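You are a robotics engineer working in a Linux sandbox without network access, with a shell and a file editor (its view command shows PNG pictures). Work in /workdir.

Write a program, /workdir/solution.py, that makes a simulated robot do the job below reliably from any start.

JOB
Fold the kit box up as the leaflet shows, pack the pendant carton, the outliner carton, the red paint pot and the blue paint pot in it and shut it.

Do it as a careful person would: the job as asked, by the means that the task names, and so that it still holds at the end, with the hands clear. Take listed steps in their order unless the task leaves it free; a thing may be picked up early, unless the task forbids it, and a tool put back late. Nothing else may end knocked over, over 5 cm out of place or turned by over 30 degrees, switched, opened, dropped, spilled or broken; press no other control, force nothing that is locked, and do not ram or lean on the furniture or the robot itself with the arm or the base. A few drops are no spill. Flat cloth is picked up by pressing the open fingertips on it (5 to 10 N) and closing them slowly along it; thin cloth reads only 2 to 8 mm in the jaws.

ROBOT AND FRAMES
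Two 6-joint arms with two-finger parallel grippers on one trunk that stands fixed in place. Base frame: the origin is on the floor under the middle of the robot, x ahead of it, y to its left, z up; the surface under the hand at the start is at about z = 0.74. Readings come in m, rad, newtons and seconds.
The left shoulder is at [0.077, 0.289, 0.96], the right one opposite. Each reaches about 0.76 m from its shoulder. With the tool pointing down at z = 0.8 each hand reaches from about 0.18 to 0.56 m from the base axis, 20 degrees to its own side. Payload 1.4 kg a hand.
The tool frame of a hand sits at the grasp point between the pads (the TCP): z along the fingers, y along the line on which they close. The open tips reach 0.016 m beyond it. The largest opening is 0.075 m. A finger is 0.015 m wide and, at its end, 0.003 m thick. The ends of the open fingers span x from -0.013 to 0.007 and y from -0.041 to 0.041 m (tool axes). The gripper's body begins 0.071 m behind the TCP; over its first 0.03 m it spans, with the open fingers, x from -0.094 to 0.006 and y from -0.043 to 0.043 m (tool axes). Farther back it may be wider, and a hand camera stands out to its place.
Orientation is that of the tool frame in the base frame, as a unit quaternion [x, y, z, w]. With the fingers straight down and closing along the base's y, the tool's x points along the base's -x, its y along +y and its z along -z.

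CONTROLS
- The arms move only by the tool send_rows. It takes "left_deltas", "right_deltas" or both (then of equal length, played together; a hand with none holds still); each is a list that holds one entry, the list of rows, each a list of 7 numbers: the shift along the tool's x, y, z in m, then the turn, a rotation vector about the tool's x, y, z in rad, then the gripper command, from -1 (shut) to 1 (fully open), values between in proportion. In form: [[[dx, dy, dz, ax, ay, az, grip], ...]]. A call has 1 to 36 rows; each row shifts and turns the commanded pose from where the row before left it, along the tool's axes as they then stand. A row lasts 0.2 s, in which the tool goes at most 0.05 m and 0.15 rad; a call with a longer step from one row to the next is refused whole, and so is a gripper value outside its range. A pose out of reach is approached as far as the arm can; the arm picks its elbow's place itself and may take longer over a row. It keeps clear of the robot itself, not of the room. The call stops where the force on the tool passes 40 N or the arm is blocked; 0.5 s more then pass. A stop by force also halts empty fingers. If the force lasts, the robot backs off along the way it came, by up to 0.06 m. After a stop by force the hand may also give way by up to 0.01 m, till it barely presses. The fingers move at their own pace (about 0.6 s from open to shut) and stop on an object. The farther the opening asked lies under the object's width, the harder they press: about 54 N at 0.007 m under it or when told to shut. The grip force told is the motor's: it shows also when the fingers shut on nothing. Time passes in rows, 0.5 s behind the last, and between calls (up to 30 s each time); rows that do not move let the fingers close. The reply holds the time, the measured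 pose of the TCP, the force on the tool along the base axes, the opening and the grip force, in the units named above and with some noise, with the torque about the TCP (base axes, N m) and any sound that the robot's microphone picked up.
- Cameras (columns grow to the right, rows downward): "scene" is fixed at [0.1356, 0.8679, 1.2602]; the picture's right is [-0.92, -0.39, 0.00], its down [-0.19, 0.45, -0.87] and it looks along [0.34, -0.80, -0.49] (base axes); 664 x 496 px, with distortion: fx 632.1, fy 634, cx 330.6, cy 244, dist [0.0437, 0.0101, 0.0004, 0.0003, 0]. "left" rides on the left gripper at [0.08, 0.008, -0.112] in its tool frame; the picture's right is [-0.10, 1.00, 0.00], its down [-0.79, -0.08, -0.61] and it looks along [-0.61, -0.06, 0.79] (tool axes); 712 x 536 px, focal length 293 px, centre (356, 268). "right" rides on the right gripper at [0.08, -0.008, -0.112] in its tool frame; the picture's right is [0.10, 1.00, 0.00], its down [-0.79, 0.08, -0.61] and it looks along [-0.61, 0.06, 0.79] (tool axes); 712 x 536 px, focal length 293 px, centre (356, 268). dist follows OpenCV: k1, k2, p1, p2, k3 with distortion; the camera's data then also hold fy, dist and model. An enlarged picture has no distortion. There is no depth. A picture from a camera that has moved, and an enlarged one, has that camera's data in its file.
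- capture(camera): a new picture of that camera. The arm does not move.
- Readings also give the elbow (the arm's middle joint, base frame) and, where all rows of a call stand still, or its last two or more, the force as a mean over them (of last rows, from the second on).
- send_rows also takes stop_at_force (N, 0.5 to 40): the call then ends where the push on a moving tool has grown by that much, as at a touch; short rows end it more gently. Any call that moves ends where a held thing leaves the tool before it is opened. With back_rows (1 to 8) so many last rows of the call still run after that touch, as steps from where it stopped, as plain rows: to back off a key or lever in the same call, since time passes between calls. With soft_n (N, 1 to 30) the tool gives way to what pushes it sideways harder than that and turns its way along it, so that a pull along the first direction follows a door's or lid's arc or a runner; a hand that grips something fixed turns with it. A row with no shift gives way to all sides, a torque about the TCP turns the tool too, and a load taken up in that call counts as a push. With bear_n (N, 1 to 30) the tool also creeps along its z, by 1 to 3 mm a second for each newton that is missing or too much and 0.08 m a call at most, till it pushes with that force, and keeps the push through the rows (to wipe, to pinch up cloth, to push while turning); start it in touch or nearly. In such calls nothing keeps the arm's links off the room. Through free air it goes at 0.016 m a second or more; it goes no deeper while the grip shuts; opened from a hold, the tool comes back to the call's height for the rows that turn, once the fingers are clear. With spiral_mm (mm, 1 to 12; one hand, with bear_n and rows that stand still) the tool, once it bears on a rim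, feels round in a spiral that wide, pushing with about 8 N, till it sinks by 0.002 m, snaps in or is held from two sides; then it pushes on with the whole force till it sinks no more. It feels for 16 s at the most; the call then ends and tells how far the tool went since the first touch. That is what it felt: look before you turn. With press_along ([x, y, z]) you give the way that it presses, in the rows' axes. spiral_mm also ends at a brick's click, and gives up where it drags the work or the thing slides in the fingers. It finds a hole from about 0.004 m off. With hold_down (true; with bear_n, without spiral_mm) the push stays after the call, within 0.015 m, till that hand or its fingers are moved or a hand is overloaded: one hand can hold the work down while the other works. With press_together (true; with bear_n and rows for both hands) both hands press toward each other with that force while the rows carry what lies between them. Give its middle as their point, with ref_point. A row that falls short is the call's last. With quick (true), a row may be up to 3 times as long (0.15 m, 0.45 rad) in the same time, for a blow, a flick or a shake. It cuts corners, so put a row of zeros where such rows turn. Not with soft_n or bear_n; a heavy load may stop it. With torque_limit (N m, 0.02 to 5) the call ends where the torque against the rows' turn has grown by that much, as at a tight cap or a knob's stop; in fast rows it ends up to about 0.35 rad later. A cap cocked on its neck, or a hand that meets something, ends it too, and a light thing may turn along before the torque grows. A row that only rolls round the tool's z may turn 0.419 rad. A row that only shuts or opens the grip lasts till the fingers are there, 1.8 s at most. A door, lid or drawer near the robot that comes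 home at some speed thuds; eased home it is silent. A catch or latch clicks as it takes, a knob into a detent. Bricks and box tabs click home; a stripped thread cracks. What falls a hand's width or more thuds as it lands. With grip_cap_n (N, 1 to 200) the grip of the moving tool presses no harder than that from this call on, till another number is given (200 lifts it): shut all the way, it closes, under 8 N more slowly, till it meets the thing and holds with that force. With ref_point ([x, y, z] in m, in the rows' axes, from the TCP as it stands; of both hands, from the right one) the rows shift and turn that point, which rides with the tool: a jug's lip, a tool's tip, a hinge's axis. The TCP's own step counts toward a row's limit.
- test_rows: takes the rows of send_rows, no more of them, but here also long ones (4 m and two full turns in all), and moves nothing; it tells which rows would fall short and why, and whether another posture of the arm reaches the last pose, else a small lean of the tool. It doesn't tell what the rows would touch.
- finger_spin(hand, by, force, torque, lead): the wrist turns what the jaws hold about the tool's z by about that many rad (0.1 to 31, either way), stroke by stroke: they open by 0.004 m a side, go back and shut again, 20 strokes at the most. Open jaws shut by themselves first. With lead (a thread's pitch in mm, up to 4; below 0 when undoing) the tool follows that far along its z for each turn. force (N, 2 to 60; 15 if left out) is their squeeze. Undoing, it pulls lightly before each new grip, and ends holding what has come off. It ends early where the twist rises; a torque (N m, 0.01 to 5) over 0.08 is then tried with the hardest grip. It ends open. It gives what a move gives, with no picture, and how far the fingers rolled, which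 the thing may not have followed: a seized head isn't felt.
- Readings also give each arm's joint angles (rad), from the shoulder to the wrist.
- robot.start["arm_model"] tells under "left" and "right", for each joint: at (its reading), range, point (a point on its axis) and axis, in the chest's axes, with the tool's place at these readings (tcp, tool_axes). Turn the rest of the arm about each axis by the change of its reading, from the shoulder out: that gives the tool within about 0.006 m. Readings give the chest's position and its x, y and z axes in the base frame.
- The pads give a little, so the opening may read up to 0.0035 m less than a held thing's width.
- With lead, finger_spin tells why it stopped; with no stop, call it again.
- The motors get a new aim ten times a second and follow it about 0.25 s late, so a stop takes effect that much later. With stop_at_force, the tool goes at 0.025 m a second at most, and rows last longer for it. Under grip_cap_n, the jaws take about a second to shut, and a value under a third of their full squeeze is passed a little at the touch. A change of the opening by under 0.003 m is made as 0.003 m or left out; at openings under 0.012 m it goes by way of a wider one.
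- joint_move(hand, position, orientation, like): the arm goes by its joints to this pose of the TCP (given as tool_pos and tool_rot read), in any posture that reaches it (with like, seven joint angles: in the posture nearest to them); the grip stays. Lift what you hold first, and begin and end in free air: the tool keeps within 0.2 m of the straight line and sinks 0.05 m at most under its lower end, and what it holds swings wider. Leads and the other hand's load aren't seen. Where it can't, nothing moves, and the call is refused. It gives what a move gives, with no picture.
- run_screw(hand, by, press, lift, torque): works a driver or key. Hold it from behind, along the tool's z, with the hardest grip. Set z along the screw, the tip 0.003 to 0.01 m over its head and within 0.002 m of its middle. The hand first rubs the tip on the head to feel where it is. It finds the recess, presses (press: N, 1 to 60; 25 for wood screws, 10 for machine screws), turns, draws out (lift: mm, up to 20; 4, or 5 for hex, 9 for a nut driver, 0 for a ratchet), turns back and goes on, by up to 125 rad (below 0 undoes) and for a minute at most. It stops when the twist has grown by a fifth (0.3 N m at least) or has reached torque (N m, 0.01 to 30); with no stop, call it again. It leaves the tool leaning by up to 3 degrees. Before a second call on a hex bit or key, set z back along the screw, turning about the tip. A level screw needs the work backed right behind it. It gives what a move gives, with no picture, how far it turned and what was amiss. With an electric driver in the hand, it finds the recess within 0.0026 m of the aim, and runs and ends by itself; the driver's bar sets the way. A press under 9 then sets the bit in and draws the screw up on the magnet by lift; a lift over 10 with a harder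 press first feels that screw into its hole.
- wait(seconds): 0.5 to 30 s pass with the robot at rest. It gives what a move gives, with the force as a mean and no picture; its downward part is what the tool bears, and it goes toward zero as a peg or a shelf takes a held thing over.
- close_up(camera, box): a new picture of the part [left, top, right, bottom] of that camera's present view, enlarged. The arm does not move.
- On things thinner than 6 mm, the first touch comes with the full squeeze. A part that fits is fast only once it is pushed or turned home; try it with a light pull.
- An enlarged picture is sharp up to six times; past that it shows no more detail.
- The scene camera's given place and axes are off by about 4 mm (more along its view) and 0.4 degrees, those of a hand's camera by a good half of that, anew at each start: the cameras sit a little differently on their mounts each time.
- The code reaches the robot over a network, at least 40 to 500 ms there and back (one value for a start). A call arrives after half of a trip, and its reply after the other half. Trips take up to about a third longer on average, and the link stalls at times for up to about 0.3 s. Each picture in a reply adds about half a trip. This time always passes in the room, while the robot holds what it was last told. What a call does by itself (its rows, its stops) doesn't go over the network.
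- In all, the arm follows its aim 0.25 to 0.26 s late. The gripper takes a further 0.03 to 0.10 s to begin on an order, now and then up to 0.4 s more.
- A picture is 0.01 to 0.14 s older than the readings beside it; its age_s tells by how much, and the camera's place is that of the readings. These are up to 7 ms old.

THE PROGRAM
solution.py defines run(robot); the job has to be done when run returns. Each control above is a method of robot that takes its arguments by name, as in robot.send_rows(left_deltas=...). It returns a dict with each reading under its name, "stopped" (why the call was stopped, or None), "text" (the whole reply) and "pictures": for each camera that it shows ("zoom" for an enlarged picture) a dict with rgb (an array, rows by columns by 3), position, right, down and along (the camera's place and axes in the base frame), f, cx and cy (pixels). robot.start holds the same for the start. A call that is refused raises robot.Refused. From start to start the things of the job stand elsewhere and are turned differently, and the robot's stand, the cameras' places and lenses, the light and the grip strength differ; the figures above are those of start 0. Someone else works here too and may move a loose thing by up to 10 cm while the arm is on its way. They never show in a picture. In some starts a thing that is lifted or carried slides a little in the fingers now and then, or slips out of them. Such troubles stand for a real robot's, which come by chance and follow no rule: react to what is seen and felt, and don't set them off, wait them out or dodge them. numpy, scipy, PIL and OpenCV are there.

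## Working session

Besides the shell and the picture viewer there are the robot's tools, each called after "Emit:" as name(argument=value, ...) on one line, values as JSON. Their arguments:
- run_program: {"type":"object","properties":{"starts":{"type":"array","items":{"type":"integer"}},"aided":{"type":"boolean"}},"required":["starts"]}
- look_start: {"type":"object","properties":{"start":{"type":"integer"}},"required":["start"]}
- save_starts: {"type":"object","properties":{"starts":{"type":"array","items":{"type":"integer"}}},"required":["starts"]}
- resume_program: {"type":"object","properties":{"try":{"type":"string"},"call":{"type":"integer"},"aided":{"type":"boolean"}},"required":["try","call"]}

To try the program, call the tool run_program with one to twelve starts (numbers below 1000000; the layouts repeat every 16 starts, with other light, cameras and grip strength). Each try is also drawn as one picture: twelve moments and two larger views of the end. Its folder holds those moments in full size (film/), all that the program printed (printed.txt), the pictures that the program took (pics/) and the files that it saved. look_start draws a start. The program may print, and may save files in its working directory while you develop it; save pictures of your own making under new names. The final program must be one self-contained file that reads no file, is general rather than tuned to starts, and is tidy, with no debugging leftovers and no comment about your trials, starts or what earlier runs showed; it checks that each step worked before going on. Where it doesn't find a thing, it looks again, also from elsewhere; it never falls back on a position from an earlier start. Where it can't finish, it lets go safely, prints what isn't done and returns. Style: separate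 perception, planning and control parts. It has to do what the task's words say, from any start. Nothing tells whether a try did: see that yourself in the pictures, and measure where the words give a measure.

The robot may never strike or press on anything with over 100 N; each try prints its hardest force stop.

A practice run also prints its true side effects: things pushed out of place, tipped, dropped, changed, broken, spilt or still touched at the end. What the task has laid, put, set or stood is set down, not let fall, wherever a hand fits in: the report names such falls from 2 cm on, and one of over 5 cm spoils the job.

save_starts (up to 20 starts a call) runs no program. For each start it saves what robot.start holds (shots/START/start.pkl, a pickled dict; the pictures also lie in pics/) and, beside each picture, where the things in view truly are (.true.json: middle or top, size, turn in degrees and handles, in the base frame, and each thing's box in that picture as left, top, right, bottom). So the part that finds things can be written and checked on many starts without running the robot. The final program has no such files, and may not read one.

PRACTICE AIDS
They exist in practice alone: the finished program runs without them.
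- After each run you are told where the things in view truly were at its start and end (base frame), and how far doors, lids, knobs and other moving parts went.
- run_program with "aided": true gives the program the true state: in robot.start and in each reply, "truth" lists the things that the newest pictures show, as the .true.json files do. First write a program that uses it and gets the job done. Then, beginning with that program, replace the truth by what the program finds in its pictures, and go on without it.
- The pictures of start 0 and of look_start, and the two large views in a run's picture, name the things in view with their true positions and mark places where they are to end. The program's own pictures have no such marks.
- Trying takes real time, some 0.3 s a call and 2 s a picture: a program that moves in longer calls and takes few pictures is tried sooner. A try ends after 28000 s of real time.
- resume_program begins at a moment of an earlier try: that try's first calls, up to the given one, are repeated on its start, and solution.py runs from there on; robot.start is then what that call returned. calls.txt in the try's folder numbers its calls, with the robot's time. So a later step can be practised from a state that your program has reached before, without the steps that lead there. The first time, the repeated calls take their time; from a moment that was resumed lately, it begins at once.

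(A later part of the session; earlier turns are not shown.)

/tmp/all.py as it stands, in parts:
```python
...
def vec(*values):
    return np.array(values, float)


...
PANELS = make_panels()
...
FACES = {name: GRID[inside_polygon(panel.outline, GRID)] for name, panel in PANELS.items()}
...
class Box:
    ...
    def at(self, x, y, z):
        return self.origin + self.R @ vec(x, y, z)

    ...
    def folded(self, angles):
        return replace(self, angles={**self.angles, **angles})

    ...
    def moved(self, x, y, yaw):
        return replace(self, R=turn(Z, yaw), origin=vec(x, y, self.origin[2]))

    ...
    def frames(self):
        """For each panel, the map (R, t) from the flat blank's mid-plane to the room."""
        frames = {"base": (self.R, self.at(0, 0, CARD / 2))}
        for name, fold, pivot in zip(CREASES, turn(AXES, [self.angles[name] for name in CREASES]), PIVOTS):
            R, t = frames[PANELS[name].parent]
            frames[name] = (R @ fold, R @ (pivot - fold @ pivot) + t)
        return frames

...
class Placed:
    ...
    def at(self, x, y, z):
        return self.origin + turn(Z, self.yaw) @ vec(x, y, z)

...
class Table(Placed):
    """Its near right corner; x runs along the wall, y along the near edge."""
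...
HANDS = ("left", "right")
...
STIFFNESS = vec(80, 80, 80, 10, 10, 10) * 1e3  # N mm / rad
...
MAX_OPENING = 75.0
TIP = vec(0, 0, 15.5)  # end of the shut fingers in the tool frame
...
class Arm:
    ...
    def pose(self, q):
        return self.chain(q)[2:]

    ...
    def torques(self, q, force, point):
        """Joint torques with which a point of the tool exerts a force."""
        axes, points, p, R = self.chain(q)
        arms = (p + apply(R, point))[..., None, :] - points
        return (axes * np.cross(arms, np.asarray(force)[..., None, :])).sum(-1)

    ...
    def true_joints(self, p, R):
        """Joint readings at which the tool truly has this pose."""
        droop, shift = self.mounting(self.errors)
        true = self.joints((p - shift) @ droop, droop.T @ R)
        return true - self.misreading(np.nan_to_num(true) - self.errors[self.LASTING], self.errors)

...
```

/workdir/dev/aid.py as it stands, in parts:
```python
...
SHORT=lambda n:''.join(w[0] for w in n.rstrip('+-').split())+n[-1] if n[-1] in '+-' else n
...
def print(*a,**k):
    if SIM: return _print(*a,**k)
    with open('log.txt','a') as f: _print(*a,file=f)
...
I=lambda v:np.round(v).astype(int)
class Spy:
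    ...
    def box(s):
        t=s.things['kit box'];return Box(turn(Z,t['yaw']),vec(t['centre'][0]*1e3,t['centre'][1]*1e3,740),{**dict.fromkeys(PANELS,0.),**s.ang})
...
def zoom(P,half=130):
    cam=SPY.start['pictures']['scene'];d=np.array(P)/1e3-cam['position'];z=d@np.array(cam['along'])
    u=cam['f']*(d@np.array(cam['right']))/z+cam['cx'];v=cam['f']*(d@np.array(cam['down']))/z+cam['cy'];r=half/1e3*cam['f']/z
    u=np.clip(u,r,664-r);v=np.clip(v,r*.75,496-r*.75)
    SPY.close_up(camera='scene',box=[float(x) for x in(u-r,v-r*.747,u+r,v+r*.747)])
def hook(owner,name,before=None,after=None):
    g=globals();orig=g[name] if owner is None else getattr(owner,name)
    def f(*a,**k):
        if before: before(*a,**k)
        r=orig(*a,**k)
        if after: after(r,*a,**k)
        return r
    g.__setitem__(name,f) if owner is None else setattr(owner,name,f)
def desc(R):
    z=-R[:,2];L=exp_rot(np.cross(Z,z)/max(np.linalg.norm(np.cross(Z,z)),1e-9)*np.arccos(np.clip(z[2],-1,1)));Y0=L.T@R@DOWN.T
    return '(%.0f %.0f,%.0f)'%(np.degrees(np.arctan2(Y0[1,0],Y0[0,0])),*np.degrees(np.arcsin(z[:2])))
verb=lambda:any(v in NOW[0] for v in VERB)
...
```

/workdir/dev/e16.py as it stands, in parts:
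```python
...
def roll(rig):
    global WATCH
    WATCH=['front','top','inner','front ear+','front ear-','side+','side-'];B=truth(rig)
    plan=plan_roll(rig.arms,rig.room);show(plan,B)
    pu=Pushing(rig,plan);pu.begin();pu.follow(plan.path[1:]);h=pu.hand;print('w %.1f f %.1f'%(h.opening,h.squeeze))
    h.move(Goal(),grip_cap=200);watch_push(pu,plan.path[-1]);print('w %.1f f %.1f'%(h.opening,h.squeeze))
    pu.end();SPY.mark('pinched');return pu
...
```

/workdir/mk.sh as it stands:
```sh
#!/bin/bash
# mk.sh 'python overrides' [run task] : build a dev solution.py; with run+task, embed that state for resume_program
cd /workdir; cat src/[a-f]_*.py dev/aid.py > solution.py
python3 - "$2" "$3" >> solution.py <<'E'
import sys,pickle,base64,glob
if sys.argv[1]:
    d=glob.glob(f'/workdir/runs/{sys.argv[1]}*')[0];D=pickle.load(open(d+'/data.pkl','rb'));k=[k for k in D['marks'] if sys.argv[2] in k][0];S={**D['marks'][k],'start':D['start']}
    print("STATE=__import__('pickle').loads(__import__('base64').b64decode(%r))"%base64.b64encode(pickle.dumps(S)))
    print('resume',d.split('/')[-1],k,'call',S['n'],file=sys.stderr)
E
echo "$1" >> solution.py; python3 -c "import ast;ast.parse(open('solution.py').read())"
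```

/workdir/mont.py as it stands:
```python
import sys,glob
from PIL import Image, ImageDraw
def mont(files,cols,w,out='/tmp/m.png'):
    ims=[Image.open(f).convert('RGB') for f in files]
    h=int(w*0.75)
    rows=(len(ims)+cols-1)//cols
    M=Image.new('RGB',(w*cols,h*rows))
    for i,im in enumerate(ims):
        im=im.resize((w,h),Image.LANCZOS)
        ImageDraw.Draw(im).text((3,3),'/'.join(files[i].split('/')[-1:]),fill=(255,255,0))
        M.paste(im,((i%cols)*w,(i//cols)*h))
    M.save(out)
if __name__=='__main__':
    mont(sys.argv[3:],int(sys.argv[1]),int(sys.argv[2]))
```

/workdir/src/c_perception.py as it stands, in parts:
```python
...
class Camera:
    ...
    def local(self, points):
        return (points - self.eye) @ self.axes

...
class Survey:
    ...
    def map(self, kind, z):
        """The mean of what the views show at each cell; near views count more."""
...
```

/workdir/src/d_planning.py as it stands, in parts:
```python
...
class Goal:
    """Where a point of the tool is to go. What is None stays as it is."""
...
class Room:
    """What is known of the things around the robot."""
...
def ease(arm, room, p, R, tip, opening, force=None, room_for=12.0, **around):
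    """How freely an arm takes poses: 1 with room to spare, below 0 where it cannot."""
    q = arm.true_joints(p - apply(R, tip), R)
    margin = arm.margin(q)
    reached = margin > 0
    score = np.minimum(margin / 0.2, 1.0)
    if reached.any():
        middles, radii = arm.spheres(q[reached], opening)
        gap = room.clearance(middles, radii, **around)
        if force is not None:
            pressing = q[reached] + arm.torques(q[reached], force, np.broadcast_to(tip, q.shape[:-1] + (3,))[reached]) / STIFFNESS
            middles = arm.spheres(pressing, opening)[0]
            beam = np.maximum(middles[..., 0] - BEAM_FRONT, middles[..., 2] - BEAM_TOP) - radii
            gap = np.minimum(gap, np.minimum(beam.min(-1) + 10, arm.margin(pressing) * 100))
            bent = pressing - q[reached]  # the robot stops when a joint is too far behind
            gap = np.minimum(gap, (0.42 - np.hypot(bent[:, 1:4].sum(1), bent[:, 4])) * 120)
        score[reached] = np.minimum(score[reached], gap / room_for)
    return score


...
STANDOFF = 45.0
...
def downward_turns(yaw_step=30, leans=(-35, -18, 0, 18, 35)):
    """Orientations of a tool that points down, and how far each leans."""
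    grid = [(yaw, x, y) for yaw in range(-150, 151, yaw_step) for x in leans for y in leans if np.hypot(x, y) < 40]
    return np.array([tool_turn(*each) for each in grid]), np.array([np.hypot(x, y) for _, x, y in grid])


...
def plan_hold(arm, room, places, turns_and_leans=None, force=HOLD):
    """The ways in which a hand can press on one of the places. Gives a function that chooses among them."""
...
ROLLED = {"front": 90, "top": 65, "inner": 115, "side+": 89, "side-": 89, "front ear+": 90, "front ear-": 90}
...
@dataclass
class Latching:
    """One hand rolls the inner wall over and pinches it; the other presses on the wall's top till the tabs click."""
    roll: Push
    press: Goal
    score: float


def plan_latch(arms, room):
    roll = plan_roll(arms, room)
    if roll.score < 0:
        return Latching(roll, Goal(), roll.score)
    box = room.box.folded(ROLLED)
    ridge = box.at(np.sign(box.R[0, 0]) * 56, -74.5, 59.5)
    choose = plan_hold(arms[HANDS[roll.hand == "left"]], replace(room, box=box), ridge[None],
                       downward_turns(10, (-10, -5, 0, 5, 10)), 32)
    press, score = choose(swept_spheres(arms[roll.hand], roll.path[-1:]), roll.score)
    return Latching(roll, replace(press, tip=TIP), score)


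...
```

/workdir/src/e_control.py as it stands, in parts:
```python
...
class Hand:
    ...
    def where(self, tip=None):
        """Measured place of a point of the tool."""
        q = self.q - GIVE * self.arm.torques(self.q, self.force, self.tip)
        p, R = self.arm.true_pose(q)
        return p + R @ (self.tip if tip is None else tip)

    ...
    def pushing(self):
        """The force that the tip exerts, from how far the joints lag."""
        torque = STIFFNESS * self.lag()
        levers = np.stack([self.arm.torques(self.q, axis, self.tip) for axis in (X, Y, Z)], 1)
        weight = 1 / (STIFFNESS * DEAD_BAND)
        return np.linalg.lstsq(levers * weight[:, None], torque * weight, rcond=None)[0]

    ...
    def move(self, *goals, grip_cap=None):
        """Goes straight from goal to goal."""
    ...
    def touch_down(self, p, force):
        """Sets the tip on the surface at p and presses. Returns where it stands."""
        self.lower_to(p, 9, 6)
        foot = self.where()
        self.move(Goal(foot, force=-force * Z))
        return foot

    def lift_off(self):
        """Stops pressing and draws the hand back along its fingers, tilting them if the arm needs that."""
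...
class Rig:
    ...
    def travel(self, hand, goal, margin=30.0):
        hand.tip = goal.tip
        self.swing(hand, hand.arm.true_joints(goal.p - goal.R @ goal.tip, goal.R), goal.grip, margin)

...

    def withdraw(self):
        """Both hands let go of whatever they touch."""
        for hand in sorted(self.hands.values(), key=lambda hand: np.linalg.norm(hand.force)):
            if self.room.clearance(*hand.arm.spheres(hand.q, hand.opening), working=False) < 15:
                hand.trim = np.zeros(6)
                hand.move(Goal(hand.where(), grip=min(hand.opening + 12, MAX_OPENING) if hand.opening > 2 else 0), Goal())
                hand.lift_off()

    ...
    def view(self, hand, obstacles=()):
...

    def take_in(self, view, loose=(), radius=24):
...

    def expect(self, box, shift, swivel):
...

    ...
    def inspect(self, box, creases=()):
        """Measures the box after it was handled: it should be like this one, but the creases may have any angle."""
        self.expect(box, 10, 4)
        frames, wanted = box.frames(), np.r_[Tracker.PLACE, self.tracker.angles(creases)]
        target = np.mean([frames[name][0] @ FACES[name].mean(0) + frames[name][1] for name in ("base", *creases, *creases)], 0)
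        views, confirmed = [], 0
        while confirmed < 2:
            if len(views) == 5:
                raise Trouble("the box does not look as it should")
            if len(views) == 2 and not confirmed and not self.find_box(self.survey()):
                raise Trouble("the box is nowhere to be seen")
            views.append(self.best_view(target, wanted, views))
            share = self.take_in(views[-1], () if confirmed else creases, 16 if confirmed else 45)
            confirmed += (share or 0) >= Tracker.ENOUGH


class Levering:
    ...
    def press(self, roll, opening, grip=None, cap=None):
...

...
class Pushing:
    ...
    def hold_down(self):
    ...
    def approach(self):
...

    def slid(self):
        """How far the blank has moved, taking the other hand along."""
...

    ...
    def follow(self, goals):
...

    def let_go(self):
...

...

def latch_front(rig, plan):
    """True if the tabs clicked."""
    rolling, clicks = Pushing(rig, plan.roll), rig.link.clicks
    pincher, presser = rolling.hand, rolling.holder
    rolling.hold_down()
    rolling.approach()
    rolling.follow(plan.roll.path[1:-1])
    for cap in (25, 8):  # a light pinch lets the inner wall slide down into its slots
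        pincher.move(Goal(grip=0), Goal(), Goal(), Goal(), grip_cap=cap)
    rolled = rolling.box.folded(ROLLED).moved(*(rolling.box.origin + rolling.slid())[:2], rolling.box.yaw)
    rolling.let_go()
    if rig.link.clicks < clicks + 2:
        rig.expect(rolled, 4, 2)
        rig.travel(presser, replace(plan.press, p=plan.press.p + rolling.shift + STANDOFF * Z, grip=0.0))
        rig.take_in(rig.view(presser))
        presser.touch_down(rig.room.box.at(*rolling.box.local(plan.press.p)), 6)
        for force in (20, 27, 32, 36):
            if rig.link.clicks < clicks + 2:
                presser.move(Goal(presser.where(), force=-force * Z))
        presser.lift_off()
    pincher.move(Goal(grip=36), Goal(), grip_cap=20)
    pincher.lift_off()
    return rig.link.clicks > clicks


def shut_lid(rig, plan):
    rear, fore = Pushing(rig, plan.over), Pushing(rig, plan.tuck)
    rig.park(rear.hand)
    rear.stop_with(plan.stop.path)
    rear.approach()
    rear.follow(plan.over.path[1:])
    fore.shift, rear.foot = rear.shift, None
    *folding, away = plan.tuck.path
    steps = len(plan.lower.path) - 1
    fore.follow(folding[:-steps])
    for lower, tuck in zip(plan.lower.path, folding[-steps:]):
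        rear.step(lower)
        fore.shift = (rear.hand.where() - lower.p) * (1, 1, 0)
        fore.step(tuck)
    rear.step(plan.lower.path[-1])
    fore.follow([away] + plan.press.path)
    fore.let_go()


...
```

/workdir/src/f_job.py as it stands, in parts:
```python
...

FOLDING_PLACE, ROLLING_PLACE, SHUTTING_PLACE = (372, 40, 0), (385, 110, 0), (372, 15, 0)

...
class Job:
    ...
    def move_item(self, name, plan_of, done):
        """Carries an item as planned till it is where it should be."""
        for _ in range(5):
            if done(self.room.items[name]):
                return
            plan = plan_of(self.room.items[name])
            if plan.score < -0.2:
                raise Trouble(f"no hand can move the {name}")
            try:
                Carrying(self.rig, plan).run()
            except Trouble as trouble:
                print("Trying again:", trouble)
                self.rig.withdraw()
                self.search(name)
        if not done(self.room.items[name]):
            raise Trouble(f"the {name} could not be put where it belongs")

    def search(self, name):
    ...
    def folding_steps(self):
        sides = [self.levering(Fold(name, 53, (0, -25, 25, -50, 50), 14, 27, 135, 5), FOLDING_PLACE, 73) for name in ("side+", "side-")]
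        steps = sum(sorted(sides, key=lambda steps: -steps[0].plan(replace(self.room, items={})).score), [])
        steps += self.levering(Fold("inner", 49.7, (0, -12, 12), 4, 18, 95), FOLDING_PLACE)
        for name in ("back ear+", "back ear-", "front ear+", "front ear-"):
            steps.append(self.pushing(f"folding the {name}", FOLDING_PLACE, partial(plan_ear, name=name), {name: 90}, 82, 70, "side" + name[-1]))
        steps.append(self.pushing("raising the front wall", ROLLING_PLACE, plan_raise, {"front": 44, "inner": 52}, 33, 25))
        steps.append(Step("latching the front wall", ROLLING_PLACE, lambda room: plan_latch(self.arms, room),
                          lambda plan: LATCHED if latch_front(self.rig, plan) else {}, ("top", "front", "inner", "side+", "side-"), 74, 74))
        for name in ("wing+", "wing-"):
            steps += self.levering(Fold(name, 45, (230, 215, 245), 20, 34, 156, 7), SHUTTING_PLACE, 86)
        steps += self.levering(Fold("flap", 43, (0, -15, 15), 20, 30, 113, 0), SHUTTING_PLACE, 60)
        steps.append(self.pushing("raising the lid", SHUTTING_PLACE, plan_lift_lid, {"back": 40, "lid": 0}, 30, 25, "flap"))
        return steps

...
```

```bash
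cd /workdir; cut -c1-150 runs/052_start0/log.txt | sed -n '/raising the front/,$p'; echo; cut -c1-150 runs/052_start13/log.txt | sed -n '/latching the front/,$p'
```

```text
== raising the front wall (call 644, t 1483, real 861)
  push right 0.48 (-9 -28,-26) (1 -28,7) hold [30 25] (-90 17,34)
    [   0 -207    6] e [-3 -1  0] F [ 1  1 -3] sl [1 0] [-2 -1] inner=32 s+=77 be+=88 fe+=85 s-=80 be-=93 fe-=90
    [   0 -183    6] e [-1 -1  0] F [ 3  3 -5] sl [1 0] [-2 -1] inner=32 s+=77 be+=88 fe+=85 s-=80 be-=93 fe-=90
    [   0 -152   21] e [-3 -4 -3] F [ 1  2 -1] sl [ 1 -1] [-2 -1] inner=36 s+=77 be+=88 fe+=85 s-=80 be-=93 fe-=90
    [   0 -152   21] e [-3 -4 -3] F [1 2 0] sl [ 1 -1] [-2 -1] top=5 inner=43 s+=77 be+=88 fe+=85 s-=80 be-=93 fe-=90
    [   0 -141   26] e [-3  3  0] F [0 0 1] sl [ 1 -1] [-2 -1] top=10 inner=77 s+=77 be+=88 fe+=85 s-=80 be-=93 fe-=90
    [   0 -138   39] e [-3  3 -1] F [0 0 6] sl [ 1 -1] [-2 -1] front=12 top=9 inner=71 s+=77 be+=88 fe+=85 s-=80 be-=93 fe-=90
    [   0 -130   53] e [-3  3 -1] F [0 1 5] sl [ 1 -1] [-2 -1] front=29 top=7 inner=61 s+=77 be+=88 fe+=85 s-=80 be-=93 fe-=90
    [   0 -119   65] e [-2  3 -1] F [1 1 5] sl [ 1 -1] [-2 -1] front=44 top=5 inner=52 s+=77 be+=88 fe+=85 s-=80 be-=93 fe-=90
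    [   0 -106   75] e [-3  1 -2] F [1 2 5] sl [ 1 -1] [-2 -1] front=58 top=3 inner=44 s+=77 be+=88 fe+=85 s-=80 be-=93 fe-=90
    [  0 -93  79] e [-3  2 -2] F [2 2 2] sl [2 0] [-2 -1] front=70 inner=38 s+=77 be+=88 fe+=85 s-=80 be-=93 fe-=90
    [   0 -123   65] e [-1 -1 -2] F [0 0 2] sl [2 0] [-2 -1] front=41 inner=52 s+=77 be+=88 fe+=85 s-=80 be-=93 fe-=90
    [   0 -123   65] e [ 1 -1 -2] F [-1  0  3] sl [ 2 -1] [-2 -1] front=38 inner=44 s+=77 be+=88 fe+=85 s-=80 be-=93 fe-=90
    [   0 -118  123] e [ 1 -1 -1] F [-1  0  3] sl [ 2 -1] [-2 -1] front=38 inner=44 s+=77 be+=88 fe+=85 s-=80 be-=93 fe-=90
  box [373  26] -1 [2 2] front=38/38 inner=46/44 | 95[0] 97[1] 99 98
== latching the front wall (call 688, t 1561, real 915)
  slide left 1.00 [-81   0  32] by [12 83]
  box [385 108] -1 [2 3] s+=78/77 s-=81/80 be-=96/93 | 92[1] 96 95
  push right 0.94 (-4 -22,-18) (-4 -22,-18) hold [  0 108] (30 -0,-0)
    [ -46 -152   71] e [ 1 -3  2] F [ 2  4 -6] sl [0 0] [-2 -3] front=38 inner=44 s+=77 be+=88 s-=80 be-=92 fe-=90
    [ -46 -120   83] e [-1  4  0] F [ 0  1 -1] sl [1 0] [-2 -3] front=50 inner=49 be+=88 fe+=85 s-=80 be-=92 fe-=90
    [-46 -88  91] e [-1 -2 -1] F [ 0  1 -2] sl [1 0] [-2 -3] front=65 top=4 inner=52 be+=88 fe+=85 s-=80 be-=92 fe-=90
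    [-46 -65  90] e [-2 -3 -4] F [ 0  1 -1] sl [1 0] [-2 -3] front=78 top=4 inner=55 be+=88 fe+=86 s-=80 be-=92 fe-=90
    [-46 -53  85] e [-1 -3 -4] F [ 0  1 -1] sl [1 0] [-2 -3] front=84 top=6 inner=61 be+=88 fe+=88 s-=80 be-=92 fe-=90
    [-46 -46  73] e [-1 -2  1] F [ 0  1 -3] sl [1 0] [-2 -3] front=88 top=7 inner=69 be+=88 fe+=89 s-=80 be-=92 fe-=90
    [-46 -44  62] e [-1  0  2] F [ 1  1 -5] sl [1 0] [-2 -3] front=91 top=7 inner=82 be+=88 fe+=92 s-=80 be-=92 fe-=91
    [-46 -46  50] e [-1  4  9] F [  3   3 -11] sl [0 0] [-2 -3] front=91 top=9 inner=87 be+=88 fe+=93 s-=80 be-=92 fe-=94
    [-46 -54  38] e [ 2 14 13] F [  3   1 -11] sl [0 0] [-2 -3] front=91 top=9 inner=99 be+=88 fe+=91 s-=81 be-=92 fe-=92
    [-46 -65  31] e [ 3 20 13] F [  3  -1 -13] sl [0 0] [-2 -3] front=90 top=12 inner=106 be+=88 fe+=90 s-=82 be-=92 fe-=90
    [-46 -78  15] e [ 3 14 23] F [  4   1 -11] sl [1 0] [-2 -3] front=90 top=15 inner=110 be+=88 fe+=91 s-=83 be-=92 fe-=91
TROUBLE no hand can get a view of the box
    withdraw     33/32 i18: 69/1/19
end call 750 t 1685

== latching the front wall (call 588, t 1480, real 905)
  push right 0.94 (-4 -22,-18) (-4 -22,-18) hold [  0 108] (30 -0,-0)
    [ -46 -147   73] e [-1 -1  0] F [0 0 0] sl [-1  3] [-6  3] front=38 inner=52 s+=81 be+=90 s-=83 be-=95 fe-=93
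    [ -46 -115   82] e [-2  1  0] F [0 0 1] sl [0 3] [-6  3] front=50 inner=58 s+=81 be+=90 fe+=87 be-=95 fe-=93
    [-46 -84  89] e [-3 -3 -4] F [0 0 1] sl [0 3] [-6  3] front=67 top=4 inner=64 be+=90 fe+=87 s-=83 be-=95 fe-=93
    [-46 -61  86] e [-3 -5 -4] F [ 0  1 -1] sl [0 3] [-6  3] front=79 top=4 inner=67 be+=90 fe+=87 s-=83 be-=95 fe-=93
    [-46 -50  81] e [-3 -3 -5] F [ 0  1 -1] sl [0 3] [-6  3] front=87 top=5 inner=72 be+=90 fe+=89 s-=83 be-=95 fe-=93
    [-46 -46  73] e [-2 -3 -1] F [ 1  2 -3] sl [0 2] [-6  3] front=89 top=6 inner=77 be+=90 fe+=89 s-=83 be-=95 fe-=93
    [-46 -44  62] e [-2 -2 -1] F [ 2  2 -5] sl [0 2] [-6  3] front=91 top=8 inner=89 be+=90 fe+=91 s-=83 be-=95 fe-=93
    [-46 -46  50] e [-1  2  1] F [ 1  1 -5] sl [0 2] [-6  3] front=91 top=10 inner=103 be+=90 fe+=91 s-=83 be-=95 fe-=93
    [-46 -54  38] e [ 1 11  8] F [ 2  0 -7] sl [0 2] [-6  3] front=91 top=11 inner=107 be+=90 fe+=91 s-=83 be-=95 fe-=91
    [-46 -65  31] e [ 2 17 10] F [ 3 -1 -9] sl [0 2] [-6  3] front=90 top=14 inner=112 be+=90 fe+=90 s-=83 be-=95 fe-=90
    [-46 -78  15] e [ 2 11 19] F [  5   3 -13] sl [0 3] [-6  3] front=90 top=20 inner=115 be+=90 fe+=91 s-=84 be-=95 fe-=91
STOP 631 stopped in row 2 (left hand): the arm was blocked; the commanded pose is now the measured 
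Trying again: the left arm did not get through: stopped in row 2 (left hand): the arm was blocked; the commanded pose is now the measured one
    withdraw     30/30 i18: 72/0/16 54/5/24 41/0/24 38/0/25
TROUBLE no hand can get a view of the box
    withdraw     30/30 i18: 72/0/16 54/5/24 41/0/24 38/0/25
end call 638 t 1560
```

```bash
cd /workdir; tail -75 runs/052_start0/calls.txt | cut -c1-110 | awk '{printf "%s | ", $0} END{print ""}' | cut -c1-2500; ls runs/052_start0/pics | tail -8; ls runs/052_start13/pics | tail -6; cat v.sh
```

```text
676 1538.4 s close_up | 677 1540.1 s send_rows | 678 1540.4 s close_up | 679 1541.7 s send_rows | 680 1542.0 s close_up | 681 1543.9 s send_rows | 682 1544.1 s close_up | 683 1547.8 s send_rows | 684 1552.2 s send_rows | 685 1556.0 s send_rows | 686 1556.2 s capture | 687 1561.0 s send_rows | 688 1561.2 s capture | 689 1565.6 s send_rows | 690 1569.8 s send_rows | 691 1570.0 s capture | 692 1575.8 s send_rows | 693 1579.2 s send_rows | 694 1580.8 s send_rows | 695 1582.3 s send_rows | 696 1585.5 s send_rows | 697 1585.7 s capture | 698 1594.0 s send_rows | 699 1599.4 s send_rows | 700 1599.6 s capture | 701 1603.6 s send_rows | 702 1603.8 s capture | 703 1605.4 s send_rows | 704 1606.6 s send_rows | 705 1608.3 s send_rows | 706 1610.7 s send_rows | 707 1618.5 s send_rows | 708 1618.7 s capture | 709 1620.4 s send_rows | 710 1620.7 s close_up | 711 1622.8 s send_rows | 712 1623.1 s close_up | 713 1625.1 s send_rows | 714 1625.4 s close_up | 715 1627.1 s send_rows | 716 1627.3 s close_up | 717 1628.8 s send_rows | 718 1629.1 s close_up | 719 1630.6 s send_rows | 720 1630.8 s close_up | 721 1632.4 s send_rows | 722 1632.7 s close_up | 723 1634.2 s send_rows | 724 1634.5 s close_up | 725 1636.0 s send_rows | 726 1636.2 s close_up | 727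 1637.8 s send_rows | 728 1638.1 s close_up | 729 1639.5 s send_rows | 730 1639.8 s close_up | 731 1641.7 s send_rows | 732 1643.5 s send_rows | 733 1647.1 s send_rows | 734 1651.8 s send_rows | 735 1652.0 s capture | 736 1654.1 s send_rows | 737 1655.7 s send_rows | 738 1656.9 s send_rows | 739 1658.1 s send_rows | 740 1660.3 s send_rows | 741 1661.7 s send_rows | 742 1663.7 s send_rows | 743 1665.2 s send_rows | 744 1666.5 s send_rows | 745 1667.7 s send_rows | 746 1671.7 s send_rows | 747 1673.2 s send_rows | 748 1675.6 s send_rows | 749 1681.2 s send_rows | 750 1685.2 s send_rows | 
783_zoom.json
783_zoom.png
785_zoom.json
785_zoom.png
787_zoom.json
787_zoom.png
793_left.json
793_left.png
673_zoom.json
673_zoom.png
675_zoom.json
675_zoom.png
680_left.json
680_left.png
#!/bin/bash
# v.sh cols width first [count] : montage of the newest run's pictures
d=${RUN:-$(ls -d runs/* | tail -1)}
python3 mont.py $1 $2 $(ls $d/pics/*${PAT}*.png | tail -n +$3 | head -n ${4:-99})
```

```bash
cd /workdir; python3 mont.py 2 640 runs/052_start0/pics/787_zoom.png runs/052_start0/pics/793_left.png runs/052_start13/pics/675_zoom.png runs/052_start13/pics/680_left.png
```

```text
(no output)
```

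View /tmp/m.png

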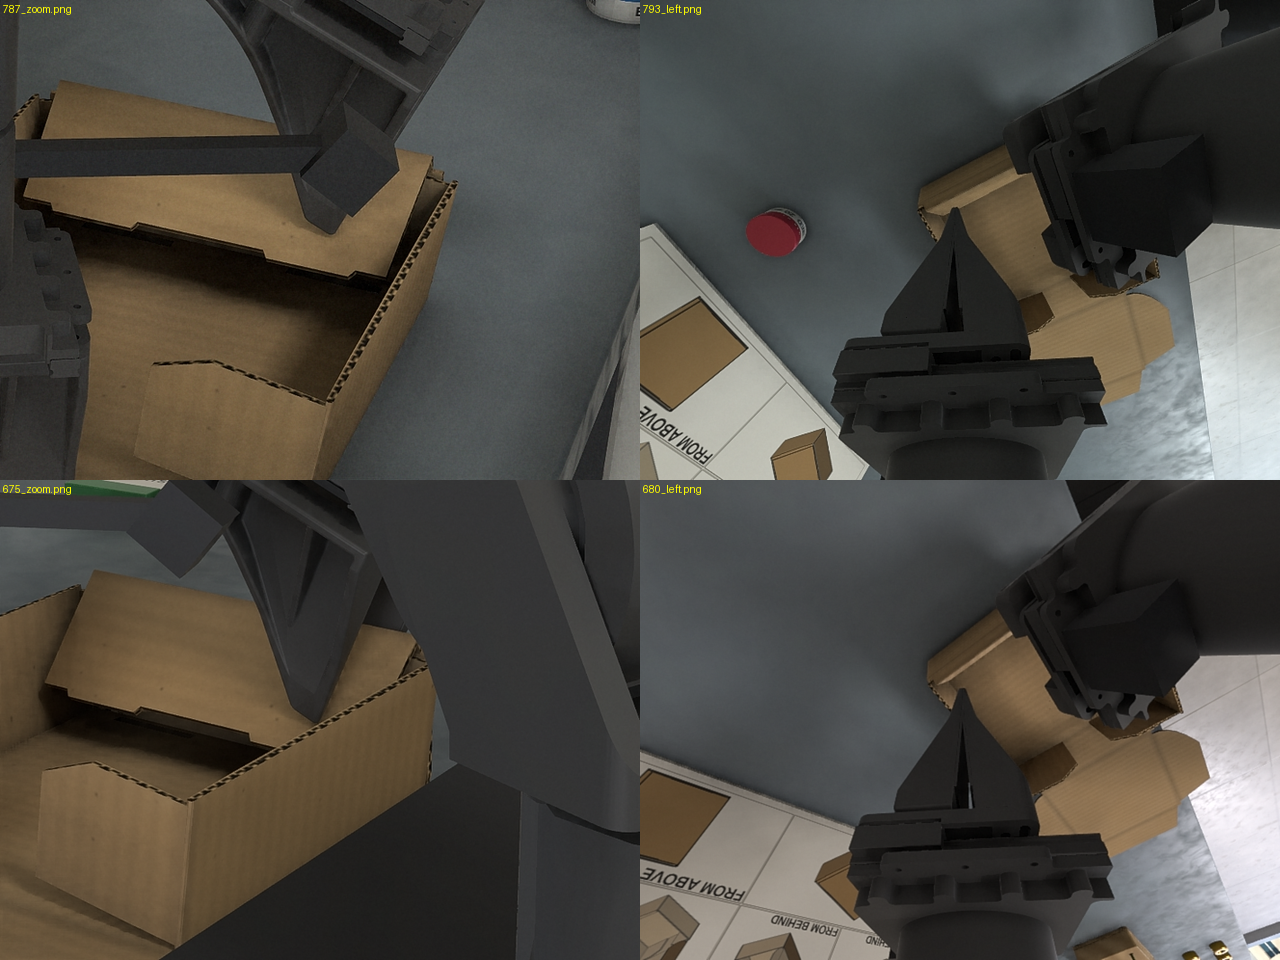

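```bash
cd /workdir; python3 - <<'E'
p='src/e_control.py';s=open(p).read()
a=s.index('def latch_front(');b=s.index('def shut_lid(')
s=s[:a]+'''class Latching(Pushing):
    """One hand rolls the inner wall over and pinches it; the other presses on the wall's top till the tabs click."""

    PINCHED = 13.0  # largest opening with front wall, ear and inner wall in the jaws
    TRIALS = (22, 8), (30, 8), (30, 30), (30, 5), (35, 30), (35, 5)  # force on the top, and squeeze

    def __init__(self, rig, plan):
        super().__init__(rig, plan.roll)
        self.press, self.clicks = plan.press, rig.link.clicks

    @property
    def latched(self):
        return self.rig.link.clicks >= self.clicks + 2

    def squeeze(self, cap):
        """A hard pinch brings the tabs over their slots; a light one lets them slide down."""
        self.hand.move(Goal(grip=0), *[Goal()] * 5, grip_cap=cap)

    def pinch(self):
        for _ in range(3):
            self.hand.trim = self.hand.trim * 0.4
            self.hand.move(replace(self.plan.path[-1], p=self.plan.path[-1].p + self.slid()), *[Goal()] * 3, grip_cap=30)
        self.hand.trim = np.zeros(6)
        self.squeeze(8)
        return self.hand.opening < self.PINCHED

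    def press_home(self):
        rig, presser = self.rig, self.holder
        rig.expect(self.box.folded(ROLLED).moved(*(self.box.origin + self.slid())[:2], self.box.yaw), 4, 2)
        self.let_go()
        rig.travel(presser, replace(self.press, p=self.press.p + self.shift + STANDOFF * Z, grip=0.0))
        rig.take_in(rig.view(presser))
        foot = presser.touch_down(rig.room.box.at(*self.box.local(self.press.p)), 6)
        for force, cap in self.TRIALS:
            if not self.latched:
                presser.move(Goal(foot, force=-force * Z))
                self.squeeze(cap)
        presser.move(Goal(foot))

    def run(self):
        """True if the tabs clicked."""
        self.hold_down()
        self.approach()
        self.follow(self.plan.path[1:-1])
        if self.pinch() and not self.latched:
            self.press_home()
        self.hand.move(Goal(grip=36 if self.latched else MAX_OPENING), *[Goal()] * 3, grip_cap=20)
        self.hand.lift_off()
        self.let_go()
        return self.latched


'''+s[b:]
s=s.replace('''    def withdraw(self):
        """Both hands let go of whatever they touch."""''','''    def withdraw(self, play=MAX_OPENING):
        """Both hands let go of whatever they touch."""''')
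s=s.replace("hand.move(Goal(hand.where(), grip=min(hand.opening + 12, MAX_OPENING) if hand.opening > 2 else 0), Goal())",
 "hand.move(Goal(hand.where(), grip=min(hand.opening + play, MAX_OPENING) if hand.opening > 2 else 0), *[Goal()] * 3)")
s=s.replace("frames[name][0] @ FACES[name].mean(0) + frames[name][1] for","frames[name][0] @ vec(*np.mean(PANELS[name].outline, 0), 0) + frames[name][1] for")
open(p,'w').write(s)
p='src/d_planning.py';s=open(p).read()
s=s.replace('''class Latching:
    """One hand rolls the inner wall over and pinches it; the other presses on the wall's top till the tabs click."""
''','''class Latch:
''').replace("return Latching(","return Latch(")
s=s.replace('''    choose = plan_hold(arms[HANDS[roll.hand == "left"]], replace(room, box=box), ridge[None],
                       downward_turns(10, (-10, -5, 0, 5, 10)), 32)
''','''    turns, leans = downward_turns(10, (-10, -5, 0, 5, 10))
    across = np.abs(turns[:, :, 0] @ box.R[:, 1]) > 0.75  # the fingertips' long side finds the narrow top
    choose = plan_hold(arms[HANDS[roll.hand == "left"]], replace(room, box=box), ridge[None], (turns[across], leans[across]), 35)
''')
s=s.replace('''            gap = np.minimum(gap, (0.42 - np.hypot(bent[:, 1:4].sum(1), bent[:, 4])) * 120)
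''','''            gap = np.minimum(gap, (0.42 - np.hypot(bent[:, 1:4].sum(1), bent[:, 4])) * 120)
            gap = np.minimum(gap, (150 - np.linalg.norm(arm.pose(pressing)[0] - arm.pose(q[reached])[0], axis=1)) / 2)
''')
open(p,'w').write(s)
p='src/f_job.py';s=open(p).read()
s=s.replace("LATCHED if latch_front(self.rig, plan) else {}","LATCHED if Latching(self.rig, plan).run() else {}")
s=s.replace('''                self.rig.withdraw()
                self.search(name)''','''                self.rig.withdraw(12)
                self.search(name)''')
open(p,'w').write(s)
p='dev/aid.py';s=open(p).read()
s+='''def _sq(r,la,cap):
    if not verb(): return
    h,o=la.hand,la.holder;B=la.box;zoom(B.at(0,-78,40),110);F=lambda x:I(-np.array(x.link.readings[x.name+'_contact_force'])@B.R)
    print('    cap',cap,'w%.1f S%.0f'%(h.opening,h.squeeze),'pin',I(B.local(h.where())),F(h),'oth',np.round(B.local(o.where()),1),I(o.force[2]),I(o.pushing()@B.R),F(o),'lag',I(np.linalg.norm(o.arm.pose(o.command)[0]-o.arm.pose(o.q)[0])),'box',I(B.local(SPY.box().origin)[:2]),' '.join(f"{SHORT(n)}={SPY.fresh[n]:.0f}" for n in('front','top','inner','side+','side-') if n in SPY.fresh))
hook(Latching,'squeeze',None,_sq)
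hook(Latching,'press_home',lambda la:print('    press',desc(la.press.R)))
'''
open(p,'w').write(s)
E
cat > t/l1.py <<'E'
import sys;sys.path.insert(0,'/workdir/t')
from s1 import *
ang={'side+':79,'side-':79,'inner':46,'front':38,'back ear+':90,'back ear-':90,'front ear+':88,'front ear-':88}
def g(c):
    p=plan_latch(A,Room(box(*c,ang)));a=A['left'];s=''
    if p.press.p is not None:
        q=a.true_joints(p.press.p-p.press.R@TIP,p.press.R);qq=q+a.torques(q,-35*Z,TIP)/STIFFNESS;s=desc(p.press.R)+' lag %.0f'%np.linalg.norm(a.pose(q)[0]-a.pose(qq)[0])
    return '%s %.2f %.2f %s'%(c,p.roll.score,p.score,s)
with Pool(2) as P: print(*P.map(g,[(x,y,w) for x in(355,385) for y in(40,110,160) for w in(0,24)]),sep='\n')
E
python3 t/l1.py
```

```text
multiprocessing.pool.RemoteTraceback: 
"""
Traceback (most recent call last):
  File "/workdir/t/l1.py", line 5, in g
    p=plan_latch(A,Room(box(*c,ang)));a=A['left'];s=''
  File "/tmp/all.py", line 1427, in plan_latch
    roll = plan_roll(arms, room)
  File "/tmp/all.py", line 1412, in plan_roll
    return plan_across(arms, room, way, [(x, y) for y in (65, 108, 160) for x in (0, -35, 35)], FRONT_PARTS, -46, (-22,))
  File "/tmp/all.py", line 1363, in plan_across
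    return plan_push(arms, room, *ways_across(room.box, way, *placing), room.supported(places), ignore)
                                                                        ~~~~~~~~~~~~~~^^^^^^^^
  File "/tmp/all.py", line 1017, in supported
    return points[self.table.support(points) > 8]
                  ^^^^^^^^^^^^^^^^^^
AttributeError: 'NoneType' object has no attribute 'support'
"""

The above exception was the direct cause of the following exception:

Traceback (most recent call last):
  File "/workdir/t/l1.py", line 9, in <module>
    with Pool(2) as P: print(*P.map(g,[(x,y,w) for x in(355,385) for y in(40,110,160) for w in(0,24)]),sep='\n')
                              ~~~~~^^^^^^^^^^^^^^^^^^^^^^^^^^^^^^^^^^^^^^^^^^^^^^^^^^^^^^^^^^^^^^^^^^^
AttributeError: 'NoneType' object has no attribute 'support'
```

```bash
cd /workdir; cat >> t/s1.py <<'E'
def room_of(B,corner=(200,-550),yaw=0): return Room(B,table=Table(vec(*corner,740),yaw))
E
sed -i 's/Room(box(\*c,ang))/room_of(box(*c,ang))/' t/l1.py; python3 t/l1.py
```

```text
(355, 40, 0) -inf -inf 
(355, 40, 24) 0.94 0.68 (-30 -0,10) lag 130
(355, 110, 0) -inf -inf 
(355, 110, 24) 0.94 0.89 (80 10,-0) lag 118
(355, 160, 0) -inf -inf 
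(355, 160, 24) 0.94 0.90 (80 10,-5) lag 102
(385, 40, 0) 0.94 -1.21 (-60 -5,10) lag 145
(385, 40, 24) 0.94 -0.37 (-30 -10,5) lag 146
(385, 110, 0) 0.94 0.44 (80 10,5) lag 134
(385, 110, 24) 0.94 0.66 (80 5,-5) lag 125
(385, 160, 0) 0.94 0.66 (70 10,10) lag 126
(385, 160, 24) 0.94 0.90 (80 10,5) lag 123
```

```bash
cd /workdir; sed -i 's/(372, 40, 0), (385, 110, 0), (372, 15, 0)/(372, 40, 0), (372, 125, 14), (372, 15, 0)/' src/f_job.py; ./mk.sh 'VERB={"latching","raising the lid","shutting"}' 052_start0 latching
```

```text
resume 052_start0 latching the front wall call 688
```

Emit:
resume_program(try="052_start0", call=688, aided=true)

```text
start 0: the program ran to its end; ended at 2029 s after 270 calls; force stops 1, the hardest at 40 N; side effects: none; picture: runs/053_start0/film.png
truly, at the start (base frame, m): kit box middle [0.39, 0.134, 0.741], turned -17.0 degrees; pendant carton middle [0.564, -0.222, 0.75], turned -150.0 degrees; kit box inside top [0.391, 0.136, 0.743], turned -17.0 degrees; outliner carton middle [0.446, -0.129, 0.75], turned -173.0 degrees; red paint pot middle [0.59, -0.005, 0.752], turned 13.0 degrees; blue paint pot middle [0.33, -0.154, 0.752], turned -10.0 degrees; kit box left side middle [0.292, 0.164, 0.741], turned to -0.0 degrees (shut 90.0, open 0.0); kit box left front ear middle [0.261, 0.061, 0.741], turned to -0.0 degrees (shut 90.0, open 0.0); kit box front wall middle [0.359, 0.031, 0.741], turned to -0.0 degrees (shut 90.0, open 0.0); kit box wall top middle [0.35, 0.002, 0.741], turned to -0.0 degrees (shut 90.0, open 0.0); kit box inner wall middle [0.342, -0.026, 0.741], turned to -0.0 degrees (shut 90.0, open 0.0); kit box left back ear middle [0.323, 0.267, 0.741], turned to 0.0 degrees (shut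 90.0, open 0.0); kit box back wall middle [0.422, 0.238, 0.741], turned to -0.0 degrees (shut 90.0, open 0.0); kit box right side middle [0.489, 0.104, 0.741], turned to -0.0 degrees (shut 90.0, open 0.0); kit box right front ear middle [0.458, 0.002, 0.741], turned to -0.0 degrees (shut 90.0, open 0.0); kit box right back ear middle [0.52, 0.207, 0.741], turned to 0.0 degrees (shut 90.0, open 0.0)
truly, at the end (base frame, m): kit box middle [0.379, 0.118, 0.741], turned 12.0 degrees; pendant carton middle [0.564, -0.222, 0.75], turned -150.0 degrees; kit box inside top [0.379, 0.12, 0.743], turned 12.0 degrees; outliner carton middle [0.388, -0.299, 0.75], turned -169.0 degrees; red paint pot middle [0.59, -0.005, 0.752], turned 13.0 degrees; blue paint pot middle [0.286, -0.263, 0.752], turned -10.0 degrees; kit box left front ear middle [0.35, 0.032, 0.769], turned to 89.6 degrees (shut 90.0, open 0.0); kit box front wall middle [0.397, 0.039, 0.768], turned to 89.6 degrees (shut 90.0, open 0.0); kit box inner wall middle [0.396, 0.045, 0.77], turned to 101.7 degrees (shut 90.0, open 0.0); kit box wall top middle [0.396, 0.042, 0.795], turned to 77.3 degrees (shut 90.0, open 0.0); kit box left side middle [0.304, 0.102, 0.768], turned to 88.7 degrees (shut 90.0, open 0.0); kit box right front ear middle [0.443, 0.052, 0.769], turned to 89.6 degrees (shut 90.0, open 0.0); kit box right side middle [0.455, 0.135, 0.768], turned to 88.7 degrees (shut 90.0, open 0.0); kit box left back ear middle [0.316, 0.183, 0.769], turned to 92.3 degrees (shut 90.0, open 0.0); kit box right back ear middle [0.409, 0.206, 0.769], turned to 87.7 degrees (shut 90.0, open 0.0); kit box back wall middle [0.356, 0.224, 0.742], turned to 0.0 degrees (shut 90.0, open 0.0)
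truly, parts that move: kit box left side turns from 90 (shut) to 0 (open) degrees: -0 at the start, -0 to 134.7 on the way, 88.7 at the end; kit box left front ear turns from 90 (shut) to 0 (open) degrees: -0 at the start, -0.9 to 151.3 on the way, 89.6 at the end; kit box front wall turns from 90 (shut) to 0 (open) degrees: -0 at the start, -0.3 to 90.9 on the way, 89.6 at the end; kit box wall top turns from 90 (shut) to 0 (open) degrees: -0 at the start, -1.1 to 80 on the way, 77.3 at the end; kit box inner wall turns from 90 (shut) to 0 (open) degrees: -0 at the start, -0.1 to 123.9 on the way, 101.7 at the end; kit box left back ear turns from 90 (shut) to 0 (open) degrees: 0 at the start, -0.9 to 155.2 on the way, 92.3 at the end; kit box back wall turns from 90 (shut) to 0 (open) degrees: -0 at the start, -1.8 to 3.6 on the way, 0 at the end; kit box right side turns from 90 (shut) to 0 (open) degrees: -0 at the start, -0 to 131.2 on the way, 88.7 at the end
```

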